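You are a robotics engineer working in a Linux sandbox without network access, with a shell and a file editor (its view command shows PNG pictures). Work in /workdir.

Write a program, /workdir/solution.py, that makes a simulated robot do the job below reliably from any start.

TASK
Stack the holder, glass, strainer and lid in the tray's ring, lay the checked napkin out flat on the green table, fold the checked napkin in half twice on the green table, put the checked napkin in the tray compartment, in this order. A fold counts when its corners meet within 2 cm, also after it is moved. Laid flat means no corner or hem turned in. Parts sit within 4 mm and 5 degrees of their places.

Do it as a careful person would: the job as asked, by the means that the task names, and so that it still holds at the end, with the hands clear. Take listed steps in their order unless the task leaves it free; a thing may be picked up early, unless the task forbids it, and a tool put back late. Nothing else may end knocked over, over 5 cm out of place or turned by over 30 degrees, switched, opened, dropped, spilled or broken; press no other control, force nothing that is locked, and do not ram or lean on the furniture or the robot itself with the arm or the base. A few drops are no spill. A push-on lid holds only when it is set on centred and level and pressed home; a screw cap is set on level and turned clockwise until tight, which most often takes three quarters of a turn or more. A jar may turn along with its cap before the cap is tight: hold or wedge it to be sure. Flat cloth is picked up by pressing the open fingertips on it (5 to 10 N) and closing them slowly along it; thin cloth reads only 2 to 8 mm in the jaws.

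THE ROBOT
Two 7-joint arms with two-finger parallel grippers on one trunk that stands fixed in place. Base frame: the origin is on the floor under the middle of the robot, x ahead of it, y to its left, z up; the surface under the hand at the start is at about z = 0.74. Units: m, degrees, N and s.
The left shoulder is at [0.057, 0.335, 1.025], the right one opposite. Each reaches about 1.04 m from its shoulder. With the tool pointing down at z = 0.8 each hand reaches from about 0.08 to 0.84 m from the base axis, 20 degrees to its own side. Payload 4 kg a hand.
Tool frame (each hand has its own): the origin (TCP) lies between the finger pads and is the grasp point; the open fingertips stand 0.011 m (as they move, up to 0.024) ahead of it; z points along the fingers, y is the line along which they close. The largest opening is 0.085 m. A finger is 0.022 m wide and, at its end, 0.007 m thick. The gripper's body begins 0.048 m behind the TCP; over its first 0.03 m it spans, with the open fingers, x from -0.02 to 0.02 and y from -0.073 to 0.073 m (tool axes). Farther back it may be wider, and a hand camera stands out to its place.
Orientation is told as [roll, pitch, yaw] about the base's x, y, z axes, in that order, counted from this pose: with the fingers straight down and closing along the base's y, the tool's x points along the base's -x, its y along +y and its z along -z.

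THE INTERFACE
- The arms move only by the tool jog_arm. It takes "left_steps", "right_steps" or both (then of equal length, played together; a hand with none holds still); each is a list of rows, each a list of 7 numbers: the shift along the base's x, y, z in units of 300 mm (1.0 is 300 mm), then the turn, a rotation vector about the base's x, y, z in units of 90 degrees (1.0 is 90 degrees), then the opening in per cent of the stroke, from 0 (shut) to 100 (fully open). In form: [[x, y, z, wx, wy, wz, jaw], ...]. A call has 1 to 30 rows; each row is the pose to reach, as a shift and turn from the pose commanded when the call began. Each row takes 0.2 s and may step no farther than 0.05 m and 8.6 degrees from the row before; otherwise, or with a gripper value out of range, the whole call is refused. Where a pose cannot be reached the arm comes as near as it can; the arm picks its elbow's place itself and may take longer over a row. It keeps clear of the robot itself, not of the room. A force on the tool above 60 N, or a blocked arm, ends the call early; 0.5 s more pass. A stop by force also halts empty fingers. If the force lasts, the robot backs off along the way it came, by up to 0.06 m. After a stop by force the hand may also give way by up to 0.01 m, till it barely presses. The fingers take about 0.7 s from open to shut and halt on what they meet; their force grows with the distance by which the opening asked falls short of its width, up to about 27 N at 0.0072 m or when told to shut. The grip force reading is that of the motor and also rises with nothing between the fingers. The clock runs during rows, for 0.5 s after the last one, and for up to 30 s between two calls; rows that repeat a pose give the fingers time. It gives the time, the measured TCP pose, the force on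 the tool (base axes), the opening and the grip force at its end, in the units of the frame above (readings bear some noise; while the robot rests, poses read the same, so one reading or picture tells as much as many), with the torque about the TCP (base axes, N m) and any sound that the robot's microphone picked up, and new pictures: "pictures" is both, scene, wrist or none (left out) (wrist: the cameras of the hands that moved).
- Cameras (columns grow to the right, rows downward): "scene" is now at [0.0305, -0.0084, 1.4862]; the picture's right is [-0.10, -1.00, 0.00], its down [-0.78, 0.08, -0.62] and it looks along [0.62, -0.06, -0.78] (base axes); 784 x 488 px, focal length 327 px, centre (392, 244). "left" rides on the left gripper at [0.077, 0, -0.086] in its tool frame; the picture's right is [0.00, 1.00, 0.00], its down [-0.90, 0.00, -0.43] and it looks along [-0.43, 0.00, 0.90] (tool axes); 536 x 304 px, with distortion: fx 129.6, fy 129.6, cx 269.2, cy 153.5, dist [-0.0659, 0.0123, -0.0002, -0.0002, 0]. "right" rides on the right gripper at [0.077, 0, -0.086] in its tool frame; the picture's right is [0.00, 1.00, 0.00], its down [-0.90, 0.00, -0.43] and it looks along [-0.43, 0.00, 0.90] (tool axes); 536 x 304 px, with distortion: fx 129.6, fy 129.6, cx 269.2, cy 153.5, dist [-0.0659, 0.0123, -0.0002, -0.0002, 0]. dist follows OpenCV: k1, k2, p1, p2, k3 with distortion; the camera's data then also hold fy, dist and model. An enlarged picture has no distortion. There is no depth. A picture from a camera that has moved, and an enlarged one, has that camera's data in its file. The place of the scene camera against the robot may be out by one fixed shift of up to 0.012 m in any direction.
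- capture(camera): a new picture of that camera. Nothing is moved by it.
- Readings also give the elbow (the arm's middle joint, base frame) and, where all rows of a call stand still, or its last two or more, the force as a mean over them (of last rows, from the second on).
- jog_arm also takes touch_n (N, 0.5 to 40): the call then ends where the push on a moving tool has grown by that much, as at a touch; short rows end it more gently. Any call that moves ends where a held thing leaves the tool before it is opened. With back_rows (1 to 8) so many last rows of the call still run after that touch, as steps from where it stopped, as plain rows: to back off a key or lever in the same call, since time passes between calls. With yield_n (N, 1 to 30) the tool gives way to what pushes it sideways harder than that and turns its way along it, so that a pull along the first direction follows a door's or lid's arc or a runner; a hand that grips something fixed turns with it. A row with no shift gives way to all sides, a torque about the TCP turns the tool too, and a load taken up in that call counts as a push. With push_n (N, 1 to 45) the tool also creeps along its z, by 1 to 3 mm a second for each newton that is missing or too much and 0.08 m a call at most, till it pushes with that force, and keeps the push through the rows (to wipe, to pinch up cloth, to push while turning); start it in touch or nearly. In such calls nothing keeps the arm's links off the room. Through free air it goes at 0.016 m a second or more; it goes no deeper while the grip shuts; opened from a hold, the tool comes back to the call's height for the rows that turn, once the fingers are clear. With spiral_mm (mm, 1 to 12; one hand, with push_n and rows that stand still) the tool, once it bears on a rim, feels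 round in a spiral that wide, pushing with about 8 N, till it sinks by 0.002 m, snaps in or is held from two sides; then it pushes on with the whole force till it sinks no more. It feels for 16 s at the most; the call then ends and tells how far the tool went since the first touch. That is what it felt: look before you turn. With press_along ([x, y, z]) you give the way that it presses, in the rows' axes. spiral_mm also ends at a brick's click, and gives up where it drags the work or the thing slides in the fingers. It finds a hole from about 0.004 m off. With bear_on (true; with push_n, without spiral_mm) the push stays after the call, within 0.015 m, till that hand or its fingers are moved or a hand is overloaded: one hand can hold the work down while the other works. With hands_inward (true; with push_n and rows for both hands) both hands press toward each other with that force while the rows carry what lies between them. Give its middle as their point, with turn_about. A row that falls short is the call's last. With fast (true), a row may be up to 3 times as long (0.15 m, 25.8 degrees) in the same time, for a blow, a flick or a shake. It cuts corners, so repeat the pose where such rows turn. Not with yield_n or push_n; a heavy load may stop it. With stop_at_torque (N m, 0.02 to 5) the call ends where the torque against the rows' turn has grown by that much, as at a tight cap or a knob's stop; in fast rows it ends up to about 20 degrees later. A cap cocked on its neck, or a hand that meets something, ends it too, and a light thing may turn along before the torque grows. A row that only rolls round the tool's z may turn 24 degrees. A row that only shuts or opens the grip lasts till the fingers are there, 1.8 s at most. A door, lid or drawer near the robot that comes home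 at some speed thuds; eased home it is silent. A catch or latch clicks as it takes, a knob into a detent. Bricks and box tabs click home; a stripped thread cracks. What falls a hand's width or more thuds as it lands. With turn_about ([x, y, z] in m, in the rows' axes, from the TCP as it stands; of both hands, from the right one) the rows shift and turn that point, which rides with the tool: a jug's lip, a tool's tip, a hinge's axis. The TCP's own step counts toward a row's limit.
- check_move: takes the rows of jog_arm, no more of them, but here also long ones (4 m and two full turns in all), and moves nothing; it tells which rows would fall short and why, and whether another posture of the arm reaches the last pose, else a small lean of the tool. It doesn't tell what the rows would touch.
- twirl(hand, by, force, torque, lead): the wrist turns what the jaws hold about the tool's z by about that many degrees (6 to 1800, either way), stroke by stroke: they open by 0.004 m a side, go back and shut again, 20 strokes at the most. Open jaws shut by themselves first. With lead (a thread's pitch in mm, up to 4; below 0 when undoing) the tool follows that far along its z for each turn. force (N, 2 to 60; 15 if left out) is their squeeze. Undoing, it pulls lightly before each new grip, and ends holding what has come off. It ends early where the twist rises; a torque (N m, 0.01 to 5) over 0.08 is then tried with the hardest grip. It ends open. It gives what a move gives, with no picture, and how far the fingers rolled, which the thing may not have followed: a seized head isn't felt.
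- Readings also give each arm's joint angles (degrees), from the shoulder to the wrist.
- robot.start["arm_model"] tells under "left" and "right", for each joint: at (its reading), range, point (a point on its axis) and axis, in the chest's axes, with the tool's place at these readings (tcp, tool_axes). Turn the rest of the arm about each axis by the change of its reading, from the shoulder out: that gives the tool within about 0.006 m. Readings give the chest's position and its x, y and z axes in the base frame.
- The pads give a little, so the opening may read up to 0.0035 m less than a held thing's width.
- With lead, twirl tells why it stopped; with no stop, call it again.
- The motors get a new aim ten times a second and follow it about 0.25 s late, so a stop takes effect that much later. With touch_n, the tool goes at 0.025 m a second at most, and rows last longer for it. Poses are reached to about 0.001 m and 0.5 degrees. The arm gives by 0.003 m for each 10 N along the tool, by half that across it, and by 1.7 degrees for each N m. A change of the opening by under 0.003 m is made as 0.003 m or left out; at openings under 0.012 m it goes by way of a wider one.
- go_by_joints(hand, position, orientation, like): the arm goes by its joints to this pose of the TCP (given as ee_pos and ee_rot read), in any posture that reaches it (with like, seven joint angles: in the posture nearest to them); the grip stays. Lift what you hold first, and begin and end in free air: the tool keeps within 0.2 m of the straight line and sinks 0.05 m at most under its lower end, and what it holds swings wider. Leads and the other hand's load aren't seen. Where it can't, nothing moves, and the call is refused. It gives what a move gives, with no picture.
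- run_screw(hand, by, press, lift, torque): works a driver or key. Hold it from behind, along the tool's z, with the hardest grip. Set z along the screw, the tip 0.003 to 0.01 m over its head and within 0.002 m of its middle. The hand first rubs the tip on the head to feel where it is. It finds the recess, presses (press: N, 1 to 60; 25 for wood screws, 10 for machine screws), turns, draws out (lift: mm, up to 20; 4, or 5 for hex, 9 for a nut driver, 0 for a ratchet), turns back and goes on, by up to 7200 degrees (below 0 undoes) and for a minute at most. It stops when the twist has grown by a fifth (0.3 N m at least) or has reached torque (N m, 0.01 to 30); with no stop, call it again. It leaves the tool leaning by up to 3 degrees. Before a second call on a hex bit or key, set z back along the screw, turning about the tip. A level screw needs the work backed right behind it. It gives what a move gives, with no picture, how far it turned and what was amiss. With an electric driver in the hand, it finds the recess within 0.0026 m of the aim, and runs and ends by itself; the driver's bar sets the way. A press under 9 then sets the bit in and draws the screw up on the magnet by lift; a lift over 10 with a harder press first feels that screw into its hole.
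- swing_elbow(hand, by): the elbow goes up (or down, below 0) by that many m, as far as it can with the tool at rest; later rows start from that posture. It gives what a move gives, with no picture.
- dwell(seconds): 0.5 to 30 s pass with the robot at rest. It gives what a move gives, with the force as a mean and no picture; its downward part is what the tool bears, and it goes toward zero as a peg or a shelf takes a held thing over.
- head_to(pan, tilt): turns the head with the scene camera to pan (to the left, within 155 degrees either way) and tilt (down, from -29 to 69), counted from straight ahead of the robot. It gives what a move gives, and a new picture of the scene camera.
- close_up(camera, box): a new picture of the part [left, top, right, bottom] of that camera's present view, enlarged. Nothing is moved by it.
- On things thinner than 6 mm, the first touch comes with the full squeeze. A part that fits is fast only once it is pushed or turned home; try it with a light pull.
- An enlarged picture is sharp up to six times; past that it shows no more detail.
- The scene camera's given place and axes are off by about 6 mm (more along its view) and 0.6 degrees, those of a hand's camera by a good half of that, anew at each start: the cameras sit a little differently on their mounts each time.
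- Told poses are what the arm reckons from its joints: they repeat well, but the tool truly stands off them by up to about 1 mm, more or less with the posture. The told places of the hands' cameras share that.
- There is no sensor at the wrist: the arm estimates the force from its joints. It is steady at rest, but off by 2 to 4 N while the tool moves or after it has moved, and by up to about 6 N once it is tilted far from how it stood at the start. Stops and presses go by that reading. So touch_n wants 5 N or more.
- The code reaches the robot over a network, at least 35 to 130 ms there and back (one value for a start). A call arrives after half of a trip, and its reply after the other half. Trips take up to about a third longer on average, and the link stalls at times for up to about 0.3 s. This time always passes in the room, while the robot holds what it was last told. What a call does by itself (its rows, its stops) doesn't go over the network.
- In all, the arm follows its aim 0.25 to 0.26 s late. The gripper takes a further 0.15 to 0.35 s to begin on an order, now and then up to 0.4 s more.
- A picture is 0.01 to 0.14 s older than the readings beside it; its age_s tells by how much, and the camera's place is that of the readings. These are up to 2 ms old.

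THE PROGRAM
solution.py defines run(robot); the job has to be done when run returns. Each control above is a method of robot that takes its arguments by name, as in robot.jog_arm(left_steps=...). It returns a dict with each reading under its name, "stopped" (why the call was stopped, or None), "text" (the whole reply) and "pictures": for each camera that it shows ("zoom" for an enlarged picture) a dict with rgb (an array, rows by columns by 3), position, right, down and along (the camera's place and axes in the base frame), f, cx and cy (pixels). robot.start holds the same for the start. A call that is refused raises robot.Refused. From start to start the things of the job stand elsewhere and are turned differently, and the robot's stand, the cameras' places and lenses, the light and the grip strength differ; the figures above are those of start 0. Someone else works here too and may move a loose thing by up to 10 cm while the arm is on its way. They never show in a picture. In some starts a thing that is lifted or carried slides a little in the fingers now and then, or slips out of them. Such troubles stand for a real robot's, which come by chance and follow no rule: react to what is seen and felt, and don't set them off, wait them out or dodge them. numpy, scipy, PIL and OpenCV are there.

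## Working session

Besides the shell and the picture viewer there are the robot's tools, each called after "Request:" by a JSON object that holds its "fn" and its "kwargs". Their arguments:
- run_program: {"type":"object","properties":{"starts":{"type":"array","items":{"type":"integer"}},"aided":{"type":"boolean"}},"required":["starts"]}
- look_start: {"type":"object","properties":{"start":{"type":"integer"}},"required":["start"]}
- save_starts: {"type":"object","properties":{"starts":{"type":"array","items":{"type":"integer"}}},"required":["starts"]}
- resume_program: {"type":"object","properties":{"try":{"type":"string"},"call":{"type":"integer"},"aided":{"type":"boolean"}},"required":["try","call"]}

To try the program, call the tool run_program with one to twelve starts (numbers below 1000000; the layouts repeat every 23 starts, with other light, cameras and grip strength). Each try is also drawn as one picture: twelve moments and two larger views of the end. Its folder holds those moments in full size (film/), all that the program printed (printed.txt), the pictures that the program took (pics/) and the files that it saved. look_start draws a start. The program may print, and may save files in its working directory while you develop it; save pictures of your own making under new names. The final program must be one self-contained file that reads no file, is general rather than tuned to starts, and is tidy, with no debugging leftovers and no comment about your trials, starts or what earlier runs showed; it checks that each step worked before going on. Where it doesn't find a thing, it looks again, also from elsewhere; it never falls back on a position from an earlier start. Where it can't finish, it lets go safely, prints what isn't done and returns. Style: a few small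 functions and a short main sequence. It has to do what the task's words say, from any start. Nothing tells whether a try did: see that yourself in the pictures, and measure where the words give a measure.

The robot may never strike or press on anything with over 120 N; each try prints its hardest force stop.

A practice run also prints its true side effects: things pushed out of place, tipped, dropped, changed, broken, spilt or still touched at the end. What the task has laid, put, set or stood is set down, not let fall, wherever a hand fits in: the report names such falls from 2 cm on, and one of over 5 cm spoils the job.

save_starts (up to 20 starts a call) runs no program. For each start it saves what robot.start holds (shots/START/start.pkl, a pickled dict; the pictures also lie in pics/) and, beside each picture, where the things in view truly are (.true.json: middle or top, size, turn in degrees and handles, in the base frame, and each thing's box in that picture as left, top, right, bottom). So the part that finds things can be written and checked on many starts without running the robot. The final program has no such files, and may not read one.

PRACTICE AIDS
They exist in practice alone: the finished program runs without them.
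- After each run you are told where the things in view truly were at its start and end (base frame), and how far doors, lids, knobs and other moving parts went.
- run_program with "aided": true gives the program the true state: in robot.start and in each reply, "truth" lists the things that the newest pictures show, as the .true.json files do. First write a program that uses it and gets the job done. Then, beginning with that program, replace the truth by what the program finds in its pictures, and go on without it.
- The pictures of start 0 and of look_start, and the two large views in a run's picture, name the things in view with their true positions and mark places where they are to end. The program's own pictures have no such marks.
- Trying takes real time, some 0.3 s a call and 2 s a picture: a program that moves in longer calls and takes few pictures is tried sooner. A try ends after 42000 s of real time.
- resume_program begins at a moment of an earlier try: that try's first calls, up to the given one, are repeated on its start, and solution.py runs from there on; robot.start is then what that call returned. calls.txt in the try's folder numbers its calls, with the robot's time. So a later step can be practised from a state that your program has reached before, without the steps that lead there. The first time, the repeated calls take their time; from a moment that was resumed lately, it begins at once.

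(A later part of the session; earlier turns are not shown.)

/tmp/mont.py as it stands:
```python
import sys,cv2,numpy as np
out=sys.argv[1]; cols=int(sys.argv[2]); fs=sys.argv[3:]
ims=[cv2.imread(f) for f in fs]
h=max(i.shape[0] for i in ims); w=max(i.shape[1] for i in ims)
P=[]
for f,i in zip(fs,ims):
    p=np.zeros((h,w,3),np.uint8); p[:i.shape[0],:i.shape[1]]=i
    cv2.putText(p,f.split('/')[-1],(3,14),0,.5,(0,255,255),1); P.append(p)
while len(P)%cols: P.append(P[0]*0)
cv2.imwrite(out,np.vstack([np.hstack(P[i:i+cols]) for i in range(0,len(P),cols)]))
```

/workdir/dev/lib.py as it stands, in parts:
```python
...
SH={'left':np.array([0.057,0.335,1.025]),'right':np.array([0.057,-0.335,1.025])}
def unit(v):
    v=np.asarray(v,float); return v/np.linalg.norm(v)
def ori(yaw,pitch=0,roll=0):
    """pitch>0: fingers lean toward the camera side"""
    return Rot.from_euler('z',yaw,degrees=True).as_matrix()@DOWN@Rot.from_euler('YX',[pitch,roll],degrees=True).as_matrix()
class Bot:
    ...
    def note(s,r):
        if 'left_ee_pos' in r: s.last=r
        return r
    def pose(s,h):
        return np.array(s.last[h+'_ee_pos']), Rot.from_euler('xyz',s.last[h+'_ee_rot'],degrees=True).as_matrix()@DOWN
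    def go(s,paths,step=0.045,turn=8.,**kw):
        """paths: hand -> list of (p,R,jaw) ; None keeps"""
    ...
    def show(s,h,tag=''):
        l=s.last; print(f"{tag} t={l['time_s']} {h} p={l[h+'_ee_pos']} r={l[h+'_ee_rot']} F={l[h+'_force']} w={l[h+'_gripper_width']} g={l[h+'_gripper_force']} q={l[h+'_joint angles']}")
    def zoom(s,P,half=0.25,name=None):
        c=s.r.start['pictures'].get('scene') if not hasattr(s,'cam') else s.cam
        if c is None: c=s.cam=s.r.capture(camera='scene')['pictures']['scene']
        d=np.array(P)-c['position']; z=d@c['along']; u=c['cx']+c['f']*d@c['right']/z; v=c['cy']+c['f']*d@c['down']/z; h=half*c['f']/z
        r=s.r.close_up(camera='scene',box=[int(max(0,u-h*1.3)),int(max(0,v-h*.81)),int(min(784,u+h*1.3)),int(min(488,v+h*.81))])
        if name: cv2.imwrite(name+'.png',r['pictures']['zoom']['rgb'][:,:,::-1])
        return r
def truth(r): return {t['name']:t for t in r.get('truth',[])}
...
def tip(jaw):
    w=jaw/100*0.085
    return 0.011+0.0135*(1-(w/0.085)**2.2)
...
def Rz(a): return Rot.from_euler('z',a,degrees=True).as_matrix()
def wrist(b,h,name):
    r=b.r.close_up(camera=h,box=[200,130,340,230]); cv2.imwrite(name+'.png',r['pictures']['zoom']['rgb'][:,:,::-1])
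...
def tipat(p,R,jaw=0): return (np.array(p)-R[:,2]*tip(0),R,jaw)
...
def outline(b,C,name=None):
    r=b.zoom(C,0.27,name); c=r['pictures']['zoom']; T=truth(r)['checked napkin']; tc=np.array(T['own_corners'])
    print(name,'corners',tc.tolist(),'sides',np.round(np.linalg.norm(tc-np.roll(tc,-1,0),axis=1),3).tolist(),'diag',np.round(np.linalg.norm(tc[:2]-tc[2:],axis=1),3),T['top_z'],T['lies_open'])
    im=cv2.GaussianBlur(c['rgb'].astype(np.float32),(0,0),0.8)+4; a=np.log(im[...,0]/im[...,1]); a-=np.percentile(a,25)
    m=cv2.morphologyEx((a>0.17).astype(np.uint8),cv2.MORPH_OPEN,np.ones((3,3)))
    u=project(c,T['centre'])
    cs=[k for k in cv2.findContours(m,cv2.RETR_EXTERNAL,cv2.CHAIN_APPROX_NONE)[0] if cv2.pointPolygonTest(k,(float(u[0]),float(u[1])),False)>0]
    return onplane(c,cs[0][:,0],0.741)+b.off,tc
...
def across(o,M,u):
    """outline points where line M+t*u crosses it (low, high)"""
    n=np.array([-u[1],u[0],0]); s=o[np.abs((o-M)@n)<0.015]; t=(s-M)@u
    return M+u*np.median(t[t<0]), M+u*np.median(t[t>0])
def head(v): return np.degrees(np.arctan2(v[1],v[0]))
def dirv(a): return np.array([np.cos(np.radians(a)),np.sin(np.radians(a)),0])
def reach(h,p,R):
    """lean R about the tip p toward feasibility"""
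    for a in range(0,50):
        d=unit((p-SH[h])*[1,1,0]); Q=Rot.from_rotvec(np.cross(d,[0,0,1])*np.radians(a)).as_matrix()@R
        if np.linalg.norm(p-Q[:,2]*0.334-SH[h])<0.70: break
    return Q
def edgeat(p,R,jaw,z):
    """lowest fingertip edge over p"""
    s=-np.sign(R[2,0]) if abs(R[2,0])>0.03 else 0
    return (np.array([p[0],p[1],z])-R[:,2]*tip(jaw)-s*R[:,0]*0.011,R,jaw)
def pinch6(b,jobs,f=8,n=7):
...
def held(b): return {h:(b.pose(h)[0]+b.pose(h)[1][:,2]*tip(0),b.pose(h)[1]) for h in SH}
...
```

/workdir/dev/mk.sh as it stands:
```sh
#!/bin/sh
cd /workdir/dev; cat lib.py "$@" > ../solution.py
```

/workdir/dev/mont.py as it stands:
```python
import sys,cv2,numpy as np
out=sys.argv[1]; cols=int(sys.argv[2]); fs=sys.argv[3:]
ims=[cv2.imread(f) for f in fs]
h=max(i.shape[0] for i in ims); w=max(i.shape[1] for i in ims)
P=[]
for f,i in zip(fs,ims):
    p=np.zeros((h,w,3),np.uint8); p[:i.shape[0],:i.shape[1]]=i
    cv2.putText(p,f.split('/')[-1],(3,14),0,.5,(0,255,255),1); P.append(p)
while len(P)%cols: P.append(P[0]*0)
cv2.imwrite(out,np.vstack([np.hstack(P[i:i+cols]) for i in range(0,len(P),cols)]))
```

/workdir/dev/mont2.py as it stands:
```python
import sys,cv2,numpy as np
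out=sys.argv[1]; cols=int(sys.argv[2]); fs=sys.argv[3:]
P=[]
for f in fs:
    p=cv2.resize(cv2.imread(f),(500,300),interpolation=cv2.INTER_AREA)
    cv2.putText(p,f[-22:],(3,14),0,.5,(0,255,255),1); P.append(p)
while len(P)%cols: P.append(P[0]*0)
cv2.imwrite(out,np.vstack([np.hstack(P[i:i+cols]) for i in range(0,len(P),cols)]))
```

View /workdir/runs/015_start3/f1h.png

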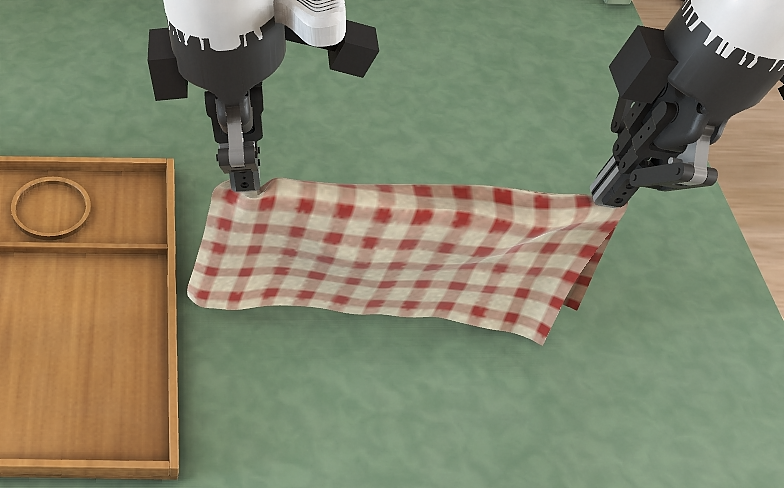

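View /workdir/runs/009_start3/c.png

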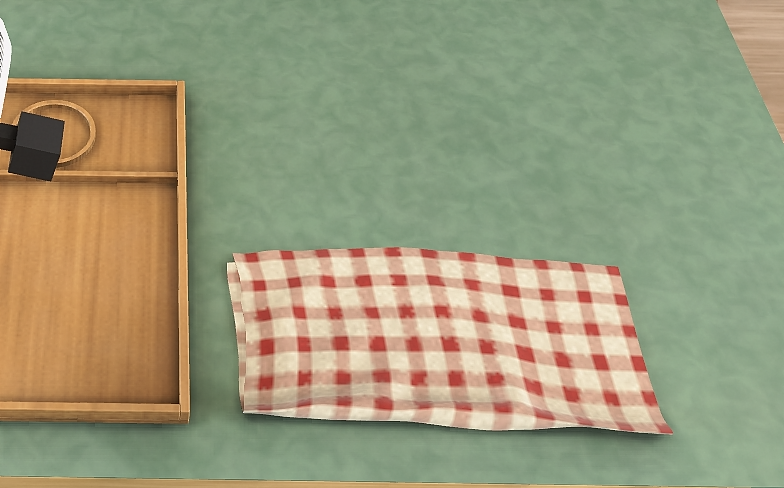

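View /workdir/runs/015_start3/flat.png

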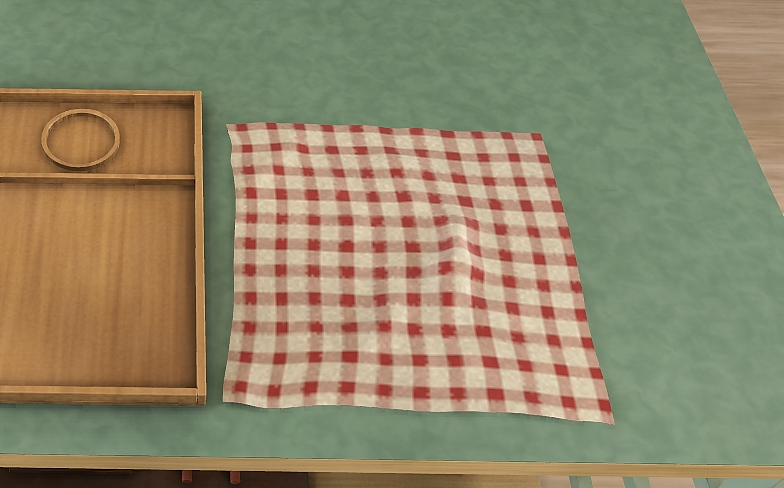

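```bash
cd /workdir
cat >> dev/lib.py <<'E'
def corners(b,C,name):
    r=b.zoom(C,0.27,name); T=truth(r)['checked napkin']; tc=np.array(T['own_corners'])
    print(name,'corners',tc.tolist(),'sides',np.round(np.linalg.norm(tc-np.roll(tc,-1,0),axis=1),3).tolist(),'diag',np.round(np.linalg.norm(tc[:2]-tc[2:],axis=1),3),T['top_z'],T['lies_open'])
    return tc
def carry2(b,ref,pts,step=0.035):
    """pts: (mid xy, z, u heading, roll): roll leans the body toward the lay direction (left of u)"""
    M=(ref['left'][0]+ref['right'][0])/2; a0=head(ref['right'][0]-ref['left'][0]); P={}
    for h,(p,R) in ref.items():
        P[h]=[]
        for m,z,a,ro in pts:
            q=np.array([m[0],m[1],0.74+z])+Rz(a-a0)@(p-M)*[1,1,0]
            P[h].append(tipat(q,reach(h,q,Rot.from_rotvec(-dirv(a)*np.radians(ro)).as_matrix()@Rz(a-a0)@R)))
    b.go(P,step=step)
E
cat > dev/e12.py <<'E'
def run(robot):
    b=Bot(robot); t0=time.time(); b.off=np.array([0.0139,0.0026,0])
    C=np.array([0.56,-0.2,0.74])
    o,c=outline(b,C,'flat')
    ml=(c[0]+c[3])/2; mr=(c[1]+c[2])/2; u=unit((mr-ml)*[1,1,0]); n=dirv(head(u)+90); a=head(n)
    L,R=across(o,(ml+mr)/2,u); print(L,R,ml,mr)
    RL=ori(-270+a,12); RR=ori(-270+a,-12)
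    b.go({'left':[([0.55,0.0,0.85],RL,42)],'right':[([0.5,-0.38,0.85],RR,42)]})
    pinch6(b,{'left':(L+u*0.005,RL,42,[0,0,0]),'right':(R-u*0.005,RR,42,[0,0,0])})
    c=corners(b,C,'p'); ref=held(b); wrist(b,'left','l0'); wrist(b,'right','r0')
    print('left',(c[[0,3]]-ref['left'][0])@n,'right',(c[[1,2]]-ref['right'][0])@n)
    M=(ref['left'][0]+ref['right'][0])/2; a0=head(u)
    end=np.array([0.375+0.04+0.158,-0.023-0.06,0.74]); d=dirv(90)
    carry2(b,ref,[(M,0.03,a0,0),(M,0.175,a0,0)])
    corners(b,C,'h')
    carry2(b,ref,[((M+end-d*0.19)/2,0.175,a0/2,10),(end-d*0.19,0.175,0,25)])
    corners(b,C,'h2'); b.show('left'); b.show('right')
    carry2(b,ref,[(end-d*0.155,0.14,0,25),(end-d*0.08,0.08,0,25),(end,0.012,0,25)])
    corners(b,C,'laid'); b.show('left'); b.show('right')
    b.go({h:[(b.pose(h)[0]+d*0.001*i+[0,0,0.001*i],None,j) for i,j in enumerate([15,30,30,30],1)]+[(b.pose(h)[0]+d*0.03+[0,0,0.04],),(b.pose(h)[0]+[0,0.2 if h=='left' else -0.2,0.15],)] for h in SH})
    outline(b,C,'f1')
    print('real',time.time()-t0,b.tm)
E
dev/mk.sh e12.py
```

```text
(no output)
```

Request:
{"fn": "resume_program", "kwargs": {"try": "006_start3", "call": 12, "aided": true}}

```text
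start 3: the program ran to its end; ended at 44 s after 17 calls; force stops 0; side effects: none; picture: runs/016_start3/film.png
truly, at the start (base frame, m): glass holder middle [0.725, 0.345, 0.781], turned -28.0 degrees; tea glass middle [0.616, 0.324, 0.795], turned -86.0 degrees; tea strainer middle [0.533, 0.319, 0.783], turned -86.0 degrees; strainer lid middle [0.447, 0.345, 0.766], turned 120.0 degrees; checked napkin middle [0.639, -0.208, 0.752], its own corners [[0.576, -0.089, 0.74], [0.441, -0.213, 0.741], [0.714, -0.323, 0.741], [0.837, -0.195, 0.741]], 56% lying open; green table top [0.715, 0.01, 0.74], turned -90.0 degrees; tray compartment top [0.528, 0.095, 0.746], turned -90.0 degrees; narrow board middle [0.588, 0.322, 0.746], turned -86.0 degrees; tea tray middle [0.58, 0.095, 0.75], turned -90.0 degrees
truly, at the end (base frame, m): glass holder middle [0.725, 0.345, 0.781], turned -28.0 degrees; tea glass middle [0.616, 0.324, 0.795], turned -86.0 degrees; tea strainer middle [0.533, 0.319, 0.783], turned -86.0 degrees; strainer lid middle [0.447, 0.345, 0.766], turned 120.0 degrees; checked napkin middle [0.571, -0.146, 0.742], its own corners [[0.407, -0.216, 0.741], [0.722, -0.223, 0.741], [0.733, -0.213, 0.742], [0.416, -0.22, 0.741]], 52% lying open; green table top [0.715, 0.01, 0.74], turned -90.0 degrees; tray compartment top [0.528, 0.095, 0.746], turned -90.0 degrees; tea tray middle [0.58, 0.095, 0.75], turned -90.0 degrees; narrow board middle [0.588, 0.322, 0.746], turned -86.0 degrees
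flat corners [[0.417, -0.037, 0.741], [0.401, -0.35, 0.741], [0.713, -0.36, 0.741], [0.72, -0.048, 0.741]] sides [0.313, 0.312, 0.312, 0.303] diag [0.438 0.439] 0.753 0.96
[ 0.56811781 -0.05288556  0.741     ] [ 0.55694039 -0.35661981  0.741     ] [ 0.5685 -0.0425  0.741 ] [ 0.557 -0.355  0.741]
pinched t=32.5 left p=[0.5684, -0.0654, 0.7671] r=[-0.2, 12.1, 87.9] F=[-0.3, -1.8, 8.7] w=0.002 g=44.1 q=[26.5, 58.1, -13.3, 68.3, 1.4, 47.9, 58.2]
pinched t=32.5 right p=[0.56, -0.3457, 0.7672] r=[-0.2, -12.2, 87.8] F=[-1.6, 0.6, 8.4] w=0.0016 g=44.3 q=[-2.7, 46.7, 10.8, 94.9, -29.2, 44.4, -59.9]
p corners [[0.438, -0.034, 0.741], [0.417, -0.35, 0.741], [0.697, -0.367, 0.741], [0.707, -0.05, 0.741]] sides [0.317, 0.281, 0.317, 0.269] diag [0.422 0.417] 0.761 0.89
left [-0.13155273  0.13785371] right [-0.14283901  0.13759676]
h corners [[0.561, -0.039, 0.778], [0.54, -0.348, 0.766], [0.546, -0.357, 0.77], [0.586, -0.047, 0.771]] sides [0.31, 0.012, 0.313, 0.027] diag [0.318 0.305] 0.921 0.13
h2 corners [[0.408, -0.272, 0.786], [0.716, -0.302, 0.774], [0.728, -0.284, 0.784], [0.417, -0.278, 0.774]] sides [0.31, 0.024, 0.311, 0.016] diag [0.32 0.3 ] 0.927 0.13
 t=38.4 left p=[0.4338, -0.2633, 0.938] r=[25.1, 11.4, -175.6] F=[0.0, -0.5, 2.3] w=0.0016 g=44.1 q=[62.0, 40.6, 10.3, 74.5, -15.8, 38.9, -47.6]
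 t=38.4 right p=[0.708, -0.2638, 0.9374] r=[22.5, 3.7, 174.5] F=[0.0, 0.4, -0.5] w=0.0016 g=43.2 q=[15.4, 57.4, -2.2, 37.9, 24.0, 90.3, -24.0]
laid corners [[0.406, -0.214, 0.741], [0.723, -0.222, 0.741], [0.733, -0.212, 0.742], [0.415, -0.218, 0.741]] sides [0.317, 0.014, 0.318, 0.01] diag [0.327 0.308] 0.761 0.51
 t=41.4 left p=[0.4324, -0.0726, 0.7724] r=[25.5, 10.9, -175.2] F=[1.2, -1.0, 2.1] w=0.0016 g=43.7 q=[30.0, 44.3, -16.5, 112.9, -18.9, -1.5, -22.7]
 t=41.4 right p=[0.7046, -0.0759, 0.7751] r=[15.2, 9.6, 174.6] F=[-2.6, 0.2, -1.6] w=0.0016 g=43.8 q=[28.6, 69.6, -2.4, 39.4, 21.1, 73.2, -42.6]
f1 corners [[0.407, -0.216, 0.741], [0.722, -0.223, 0.741], [0.733, -0.213, 0.742], [0.416, -0.22, 0.741]] sides [0.315, 0.015, 0.317, 0.01] diag [0.326 0.306] 0.759 0.52
real 277.375529050827 [(12, 4.5, 18.8), (3, 1.3, 7.8), (11, 3.2, 49.7), (6, 2.0, 28.5), (13, 3.9, 57.7), (8, 3.0, 47.0), (11, 2.8, 25.3)]
```

```bash
cd /workdir/runs/016_start3; python3 ../../dev/mont.py m.png 2 p.png h.png laid.png f1.png l0.png r0.png; cat calls.txt | tail -20
```

```text
10 18.4 s jog_arm
11 19.4 s jog_arm
12 22.5 s jog_arm
13 22.5 s capture
14 22.6 s close_up
15 27.0 s jog_arm
16 28.3 s jog_arm
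17 31.5 s jog_arm
18 32.5 s dwell
19 32.6 s close_up
20 32.6 s close_up
21 32.7 s close_up
22 34.5 s jog_arm
23 34.5 s close_up
24 38.4 s jog_arm
25 38.4 s close_up
26 41.4 s jog_arm
27 41.4 s close_up
28 44.2 s jog_arm
29 44.2 s close_up
```

View /workdir/runs/016_start3/m.png

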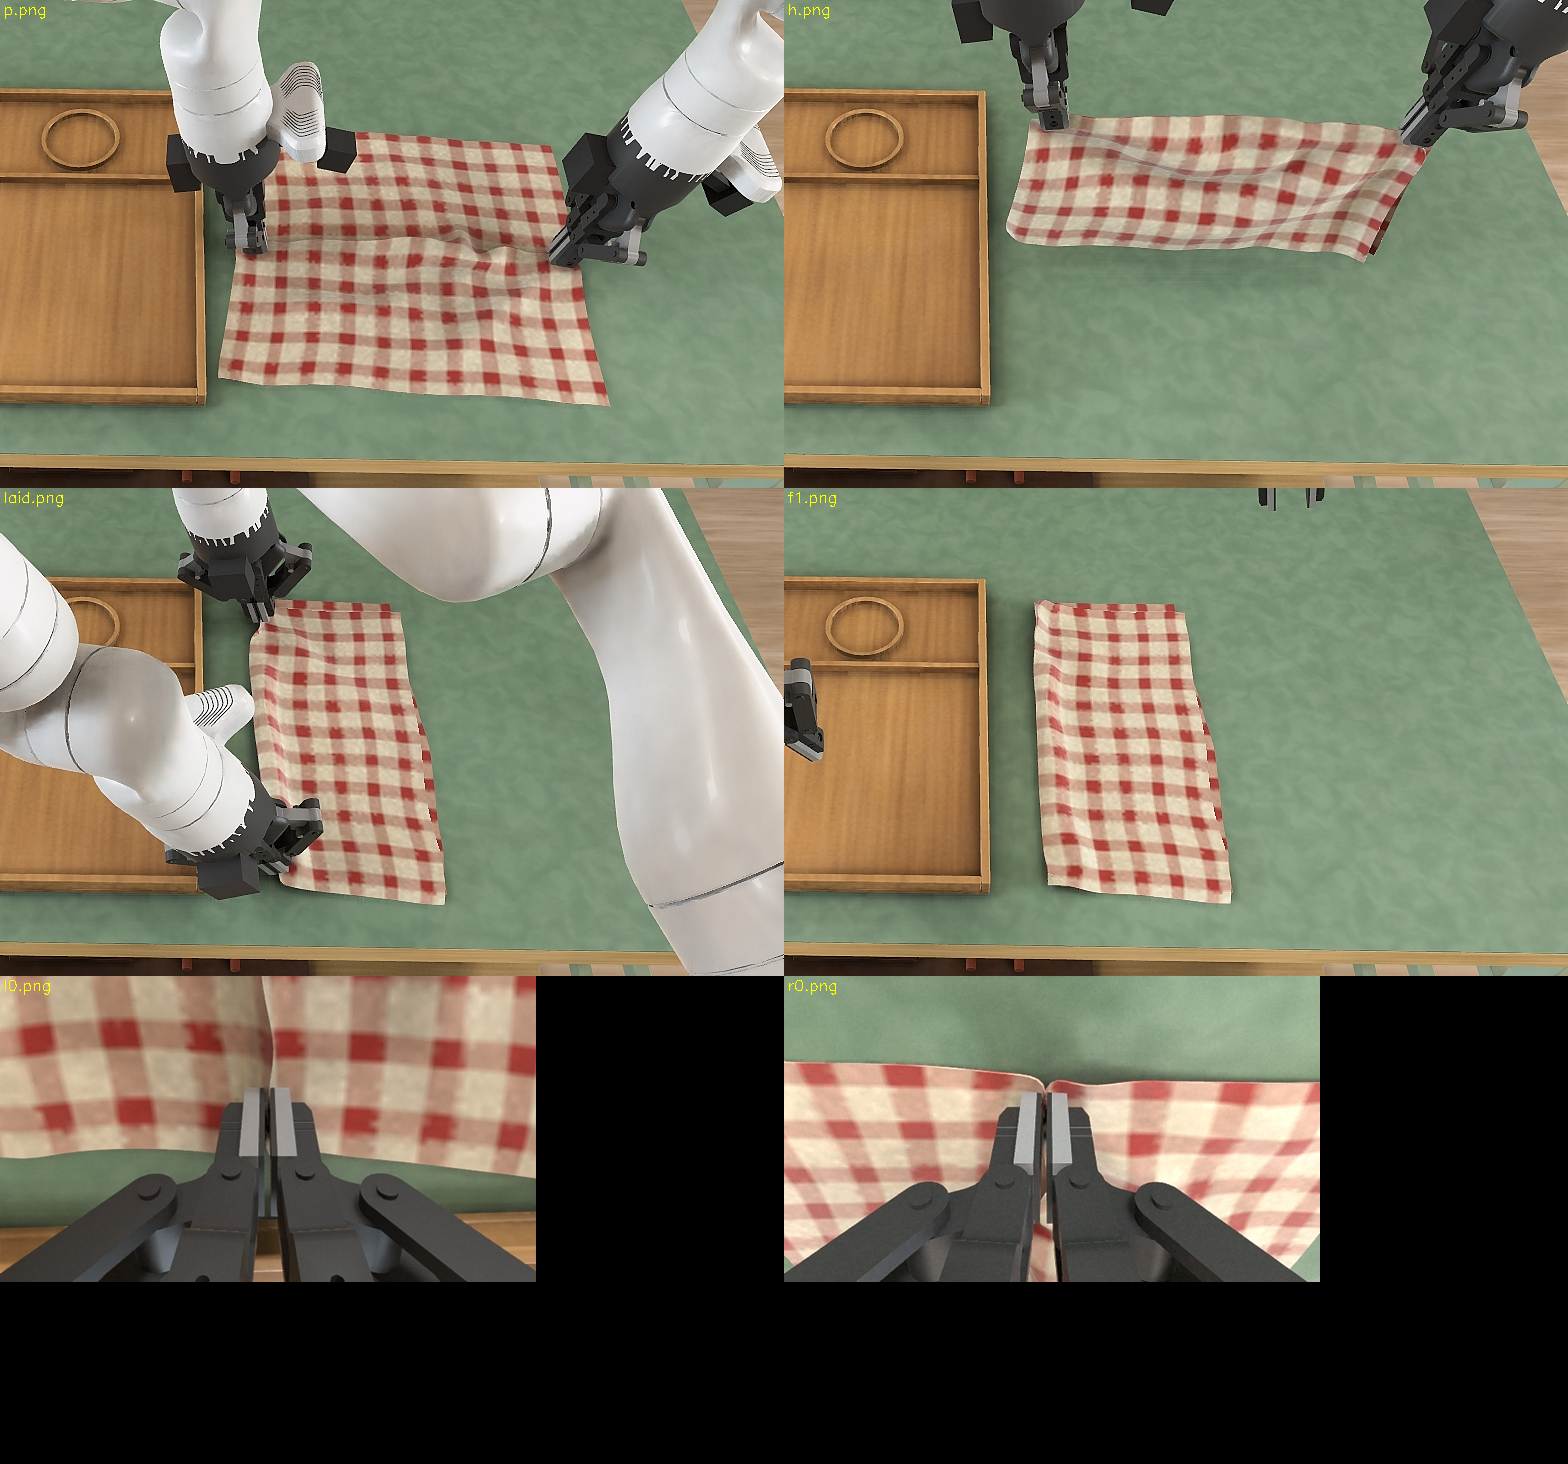

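```bash
cd /workdir
cat > dev/e13.py <<'E'
def run(robot):
    b=Bot(robot); t0=time.time(); b.off=np.array([0.0139,0.0026,0])
    C=np.array([0.56,-0.2,0.74])
    o,c=outline(b,C,'f1')
    mn=(c[0]+c[3])/2; mf=(c[1]+c[2])/2; n=unit((mf-mn)*[1,1,0]); a=head(n); u=dirv(a-90)
    L,R=across(o,(mn+mf)/2-u*0.07,u); print(L,R)
    RL=ori(-270+a,20); RR=ori(-270+a,-15)
    b.go({'left':[([0.5,0.05,0.88],RL,60)],'right':[([0.57,-0.26,0.85],RR,42)]})
    b.go({'right':[edgeat(R-u*0.007,RR,42,0.77),edgeat(R-u*0.007,RR,42,0.7445)]}); wrist(b,'right','r0')
    p=b.pose('right')[0]
    b.go({'right':[(None,)]*3+[(p-u*0.004*i,) for i in (1,2,3,3)]},push_n=3,press_along=[0,0,-1]); b.show('right','peeled')
    b.go({'right':[(b.pose('right')[0]+[0,0,0.02],),edgeat(R-u*0.005,RR,42,0.765)]}); wrist(b,'right','r1')
    corners(b,C,'peel')
    pinch6(b,{'left':(L+u*0.006,RL,60,[0,0,0]),'right':(R-u*0.005,RR,42,[0,0,0])})
    c=corners(b,C,'p'); ref=held(b); wrist(b,'left','l2'); wrist(b,'right','r2')
    print('right',(c-ref['right'][0])@n)
    M=(ref['left'][0]+ref['right'][0])/2; a0=head(u)
    end=np.array([0.375+0.08,M[1]-0.02,0.74]); d=dirv(180)
    carry2(b,ref,[(M,0.03,a0,0),(M,0.175,a0,0)])
    corners(b,C,'h'); b.show('left'); b.show('right'); wrist(b,'right','r3')
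    carry2(b,ref,[(end-d*0.19,0.175,-90,0),(end-d*0.155,0.14,-90,-10),(end-d*0.08,0.08,-90,-15),(end,0.012,-90,-15)])
    corners(b,C,'laid'); b.show('left'); b.show('right')
    b.go({h:[(b.pose(h)[0]+d*0.001*i+[0,0,0.001*i],None,j) for i,j in enumerate([15,30,30,30],1)]+[(b.pose(h)[0]+d*0.02+[0,0,0.04],),(b.pose(h)[0]+[0,0.2 if h=='left' else -0.2,0.15],)] for h in SH})
    outline(b,C,'f2')
    print('real',time.time()-t0,b.tm)
E
dev/mk.sh e13.py
```

```text
(no output)
```

Request:
{"fn": "resume_program", "kwargs": {"try": "016_start3", "call": 29, "aided": true}}

```text
start 3: the program ran to its end; ended at 68 s after 22 calls; force stops 0; side effects: none; picture: runs/017_start3/film.png
truly, at the start (base frame, m): glass holder middle [0.725, 0.345, 0.781], turned -28.0 degrees; tea glass middle [0.616, 0.324, 0.795], turned -86.0 degrees; tea strainer middle [0.533, 0.319, 0.783], turned -86.0 degrees; strainer lid middle [0.447, 0.345, 0.766], turned 120.0 degrees; checked napkin middle [0.639, -0.208, 0.752], its own corners [[0.576, -0.089, 0.74], [0.441, -0.213, 0.741], [0.714, -0.323, 0.741], [0.837, -0.195, 0.741]], 56% lying open; green table top [0.715, 0.01, 0.74], turned -90.0 degrees; tray compartment top [0.528, 0.095, 0.746], turned -90.0 degrees; narrow board middle [0.588, 0.322, 0.746], turned -86.0 degrees; tea tray middle [0.58, 0.095, 0.75], turned -90.0 degrees
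truly, at the end (base frame, m): glass holder middle [0.725, 0.345, 0.781], turned -28.0 degrees; tea glass middle [0.616, 0.324, 0.795], turned -86.0 degrees; tea strainer middle [0.533, 0.319, 0.783], turned -86.0 degrees; strainer lid middle [0.447, 0.345, 0.766], turned 120.0 degrees; checked napkin middle [0.543, -0.111, 0.754], its own corners [[0.573, -0.127, 0.741], [0.601, -0.144, 0.741], [0.647, -0.073, 0.741], [0.549, -0.081, 0.741]], 24% lying open; green table top [0.715, 0.01, 0.74], turned -90.0 degrees; tray compartment top [0.528, 0.095, 0.746], turned -90.0 degrees; tea tray middle [0.58, 0.095, 0.75], turned -90.0 degrees; narrow board middle [0.588, 0.322, 0.746], turned -86.0 degrees
f1 corners [[0.407, -0.216, 0.741], [0.722, -0.223, 0.741], [0.733, -0.213, 0.742], [0.416, -0.22, 0.741]] sides [0.315, 0.015, 0.317, 0.01] diag [0.326 0.306] 0.759 0.52
[ 0.5695     -0.06936117  0.74125   ] [ 0.5695     -0.22598062  0.74125   ]
peeled t=51.9 right p=[0.5702, -0.2027, 0.7667] r=[-0.1, -14.9, 90.1] F=[0.2, -0.8, 4.3] w=0.0364 g=0.4 q=[3.1, 47.9, -3.4, 92.4, -19.4, 39.9, -80.2]
peel corners [[0.41, -0.214, 0.741], [0.721, -0.221, 0.741], [0.732, -0.212, 0.742], [0.419, -0.218, 0.741]] sides [0.311, 0.014, 0.313, 0.01] diag [0.322 0.302] 0.759 0.51
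pinched t=59.4 left p=[0.5706, -0.0793, 0.7679] r=[-0.2, 20.4, 90.0] F=[-0.8, -2.5, 9.2] w=0.0016 g=39.6 q=[12.7, 62.7, -37.6, 72.3, 23.1, 41.9, 44.7]
pinched t=59.4 right p=[0.5705, -0.2165, 0.7672] r=[0.3, -15.1, 89.7] F=[-2.9, -1.6, 6.7] w=0.0012 g=2.0 q=[1.6, 48.0, -3.1, 92.3, -19.9, 40.7, -78.7]
p corners [[0.422, -0.205, 0.741], [0.708, -0.217, 0.742], [0.719, -0.212, 0.741], [0.434, -0.216, 0.741]] sides [0.286, 0.012, 0.285, 0.016] diag [0.297 0.274] 0.76 0.44
right [-0.14840514  0.13759486  0.14859486 -0.13640514]
h corners [[0.528, -0.088, 0.741], [0.602, -0.127, 0.741], [0.64, -0.075, 0.742], [0.526, -0.083, 0.741]] sides [0.084, 0.064, 0.114, 0.005] diag [0.113 0.088] 0.924 0.15
 t=61.3 left p=[0.5686, -0.0786, 0.9343] r=[0.1, 20.2, 90.1] F=[0.1, -1.8, 0.5] w=0.0016 g=39.7 q=[12.4, 50.7, -41.9, 63.4, 17.6, 61.6, 44.9]
 t=61.3 right p=[0.5686, -0.2181, 0.9348] r=[0.3, -15.0, 90.1] F=[-1.1, -1.3, 1.5] w=0.0004 g=0.1 q=[3.7, 33.3, 0.4, 83.7, -17.1, 63.4, -85.4]
laid corners [[0.573, -0.127, 0.741], [0.601, -0.144, 0.741], [0.646, -0.072, 0.742], [0.549, -0.081, 0.741]] sides [0.033, 0.085, 0.097, 0.052] diag [0.091 0.082] 0.782 0.23
 t=64.5 left p=[0.4496, -0.0994, 0.7743] r=[-16.3, 19.8, 84.8] F=[0.6, -0.9, 4.1] w=0.0016 g=40.1 q=[38.2, 44.9, -11.0, 106.0, 37.2, 5.6, 11.7]
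 t=64.5 right p=[0.4492, -0.2368, 0.774] r=[-15.1, -14.7, 93.6] F=[0.1, -0.9, -0.3] w=0.0004 g=0.0 q=[-17.7, 38.8, -27.0, 131.0, -46.1, -2.7, -43.7]
f2 corners [[0.573, -0.127, 0.741], [0.601, -0.144, 0.741], [0.647, -0.073, 0.741], [0.549, -0.081, 0.741]] sides [0.033, 0.085, 0.098, 0.052] diag [0.092 0.082] 0.781 0.24
real 278.2108862400055 [(12, 4.5, 16.3), (3, 1.2, 5.3), (7, 2.0, 22.5), (2, 0.9, 9.8), (5, 2.4, 18.0), (11, 3.1, 53.8), (6, 1.9, 31.0), (11, 3.2, 52.3), (11, 3.0, 25.4)]
```

```bash
cd /workdir/runs/017_start3; python3 ../../dev/mont2.py m.png 3 r0.png r1.png r2.png peel.png p.png h.png l2.png r3.png f2.png; cat calls.txt | tail -24
```

```text
28 44.2 s jog_arm
29 44.2 s close_up
30 44.3 s capture
31 44.4 s close_up
32 48.7 s jog_arm
33 49.9 s jog_arm
34 49.9 s close_up
35 51.9 s jog_arm
36 52.8 s jog_arm
37 52.9 s close_up
38 53.0 s close_up
39 55.2 s jog_arm
40 58.3 s jog_arm
41 59.4 s dwell
42 59.4 s close_up
43 59.5 s close_up
44 59.6 s close_up
45 61.3 s jog_arm
46 61.4 s close_up
47 61.5 s close_up
48 64.5 s jog_arm
49 64.5 s close_up
50 67.5 s jog_arm
51 67.5 s close_up
```

View /workdir/runs/017_start3/m.png

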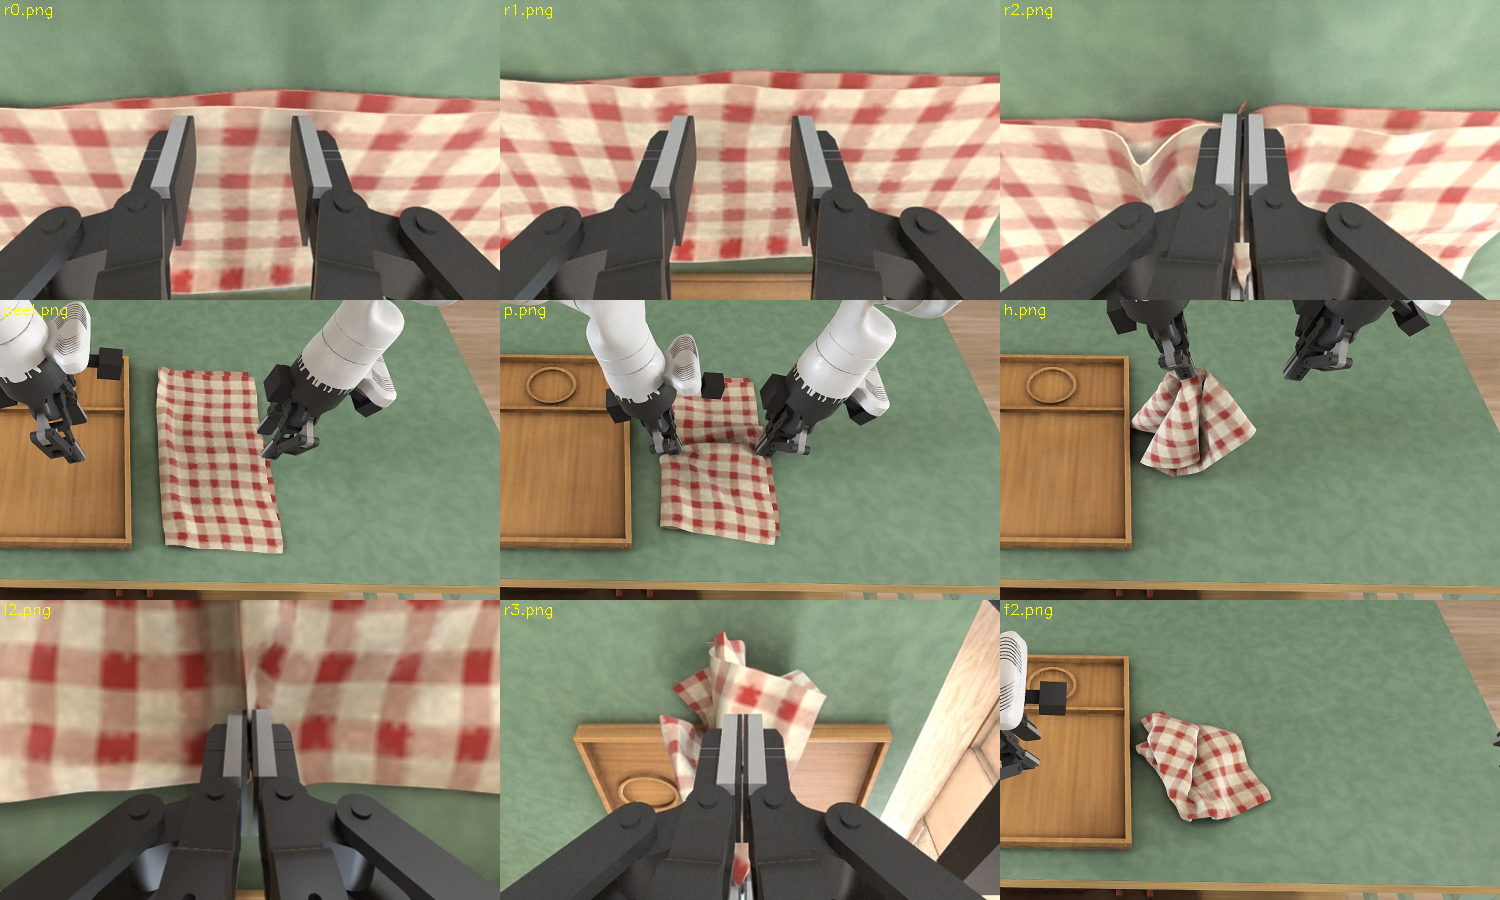

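```bash
cd /workdir
cat >> dev/lib.py <<'E'
def pinch7(b,jobs,f=8,jaws=(1,.86,.72,.58,.44,.3,0,0,0)):
    # jobs: h->(p,R,jaw)
    b.go({h:[edgeat(p,R,jaw,0.775),edgeat(p,R,jaw,0.744)] for h,(p,R,jaw) in jobs.items()})
    def drift(R,jaw,t): return R[:,2]*[1,1,0]*(tip(jaw)-tip(jaw*t))
    b.go({h:[(None,None,None)]*2+[(b.pose(h)[0]+drift(R,jaw,t)+R[:,0]*[1,1,0]*0.0015*(i%2-.5),None,jaw*t) for i,t in enumerate(jaws[1:],1)] for h,(p,R,jaw) in jobs.items()},push_n=f,press_along=[0,0,-1])
    for k in range(3):
        if all(b.last[h+'_gripper_force']>25 for h in jobs): break
        b.note(b.r.dwell(seconds=0.5))
    for h in jobs: b.show(h,'pinched')
E
cat > dev/e14.py <<'E'
def run(robot):
    b=Bot(robot); t0=time.time(); b.off=np.array([0.0139,0.0026,0])
    C=np.array([0.56,-0.2,0.74])
    o,c=outline(b,C,'f1')
    mn=(c[0]+c[3])/2; mf=(c[1]+c[2])/2; n=unit((mf-mn)*[1,1,0]); a=head(n); u=dirv(a-90)
    L,R=across(o,(mn+mf)/2-u*0.07,u); print(L,R)
    RL=ori(-270+a,20); RR=ori(-270+a,-10)
    b.go({'left':[([0.55,-0.03,0.86],RL,50)],'right':[([0.57,-0.24,0.85],RR,45)]})
    pinch7(b,{'left':(L+u*0.006,RL,50),'right':(R-u*0.015,RR,45)})
    c=corners(b,C,'p'); ref=held(b); wrist(b,'left','l2'); wrist(b,'right','r2')
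    print('right',(c-ref['right'][0])@n)
    M=(ref['left'][0]+ref['right'][0])/2; a0=head(u)
    end=np.array([0.375+0.08,M[1]-0.02,0.74]); d=dirv(180)
    carry2(b,ref,[(M,0.03,a0,0),(M,0.175,a0,0)])
    c=corners(b,C,'h'); b.show('left'); b.show('right'); wrist(b,'right','r3')
    if np.ptp(c[:,2])>0.05 or c[:,2].min()<0.745: return
    carry2(b,ref,[(end-d*0.19,0.175,-90,0),(end-d*0.155,0.14,-90,5),(end-d*0.08,0.08,-90,5),(end,0.012,-90,5)])
    corners(b,C,'laid'); b.show('left'); b.show('right')
    b.go({h:[(b.pose(h)[0]+d*0.001*i+[0,0,0.001*i],None,j) for i,j in enumerate([15,30,30,30],1)]+[(b.pose(h)[0]+d*0.02+[0,0,0.04],),(b.pose(h)[0]+[0,0.2 if h=='left' else -0.2,0.15],)] for h in SH})
    outline(b,C,'f2')
    print('real',time.time()-t0,b.tm)
E
dev/mk.sh e14.py
```

```text
(no output)
```

Request:
{"fn": "resume_program", "kwargs": {"try": "016_start3", "call": 29, "aided": true}}

```text
start 3: the program ran to its end; ended at 59 s after 14 calls; force stops 0; side effects: tea napkin is still touched; picture: runs/018_start3/film.png
truly, at the start (base frame, m): glass holder middle [0.725, 0.345, 0.781], turned -28.0 degrees; tea glass middle [0.616, 0.324, 0.795], turned -86.0 degrees; tea strainer middle [0.533, 0.319, 0.783], turned -86.0 degrees; strainer lid middle [0.447, 0.345, 0.766], turned 120.0 degrees; checked napkin middle [0.639, -0.208, 0.752], its own corners [[0.576, -0.089, 0.74], [0.441, -0.213, 0.741], [0.714, -0.323, 0.741], [0.837, -0.195, 0.741]], 56% lying open; green table top [0.715, 0.01, 0.74], turned -90.0 degrees; tray compartment top [0.528, 0.095, 0.746], turned -90.0 degrees; narrow board middle [0.588, 0.322, 0.746], turned -86.0 degrees; tea tray middle [0.58, 0.095, 0.75], turned -90.0 degrees
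truly, at the end (base frame, m): glass holder middle [0.725, 0.345, 0.781], turned -28.0 degrees; tea glass middle [0.616, 0.324, 0.795], turned -86.0 degrees; tea strainer middle [0.533, 0.319, 0.783], turned -86.0 degrees; strainer lid middle [0.447, 0.345, 0.766], turned 120.0 degrees; checked napkin middle [0.566, -0.113, 0.821], its own corners [[0.58, -0.228, 0.768], [0.595, -0.219, 0.767], [0.618, -0.07, 0.741], [0.493, -0.11, 0.741]], 14% lying open; green table top [0.715, 0.01, 0.74], turned -90.0 degrees; tray compartment top [0.528, 0.095, 0.746], turned -90.0 degrees; tea tray middle [0.58, 0.095, 0.75], turned -90.0 degrees; narrow board middle [0.588, 0.322, 0.746], turned -86.0 degrees
f1 corners [[0.407, -0.216, 0.741], [0.722, -0.223, 0.741], [0.733, -0.213, 0.742], [0.416, -0.22, 0.741]] sides [0.315, 0.015, 0.317, 0.01] diag [0.326 0.306] 0.759 0.52
[ 0.5695     -0.06936117  0.74125   ] [ 0.5695     -0.22598062  0.74125   ]
pinched t=56.5 left p=[0.5711, -0.0782, 0.7677] r=[-0.2, 20.2, 89.6] F=[0.5, -2.0, 8.1] w=0.0044 g=43.7 q=[12.7, 62.8, -37.6, 72.1, 23.1, 42.3, 45.2]
pinched t=56.5 right p=[0.5709, -0.203, 0.7676] r=[-0.5, -9.9, 90.2] F=[-1.5, 1.1, 7.1] w=0.002 g=8.9 q=[7.7, 47.2, -0.6, 92.1, -14.8, 39.8, -86.7]
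p corners [[0.43, -0.222, 0.741], [0.707, -0.222, 0.741], [0.73, -0.202, 0.741], [0.429, -0.216, 0.741]] sides [0.277, 0.03, 0.301, 0.006] diag [0.301 0.278] 0.761 0.45
right [-0.1410991  0.1359009  0.1589009 -0.1420991]
h corners [[0.574, -0.228, 0.768], [0.587, -0.219, 0.766], [0.618, -0.07, 0.741], [0.493, -0.11, 0.741]] sides [0.016, 0.154, 0.131, 0.146] diag [0.166 0.146] 0.919 0.13
 t=58.6 left p=[0.5696, -0.0768, 0.9337] r=[0.1, 20.0, 89.7] F=[1.6, -0.6, 1.3] w=0.004 g=44.0 q=[12.4, 50.9, -41.8, 63.0, 17.6, 62.1, 45.5]
 t=58.6 right p=[0.5695, -0.2043, 0.9343] r=[0.0, -10.0, 90.0] F=[0.4, -1.2, -1.0] w=0.002 g=8.8 q=[9.5, 33.3, 2.7, 82.5, -12.7, 63.4, -91.6]
```

```bash
cd /workdir/runs/018_start3; python3 ../../dev/mont.py m.png 2 p.png h.png r2.png r3.png l2.png; cat calls.txt | tail -15
```

```text
29 44.2 s close_up
30 44.3 s capture
31 44.4 s close_up
32 48.6 s jog_arm
33 49.9 s jog_arm
34 53.4 s jog_arm
35 54.4 s dwell
36 55.5 s dwell
37 56.5 s dwell
38 56.6 s close_up
39 56.7 s close_up
40 56.7 s close_up
41 58.6 s jog_arm
42 58.7 s close_up
43 58.9 s close_up
```

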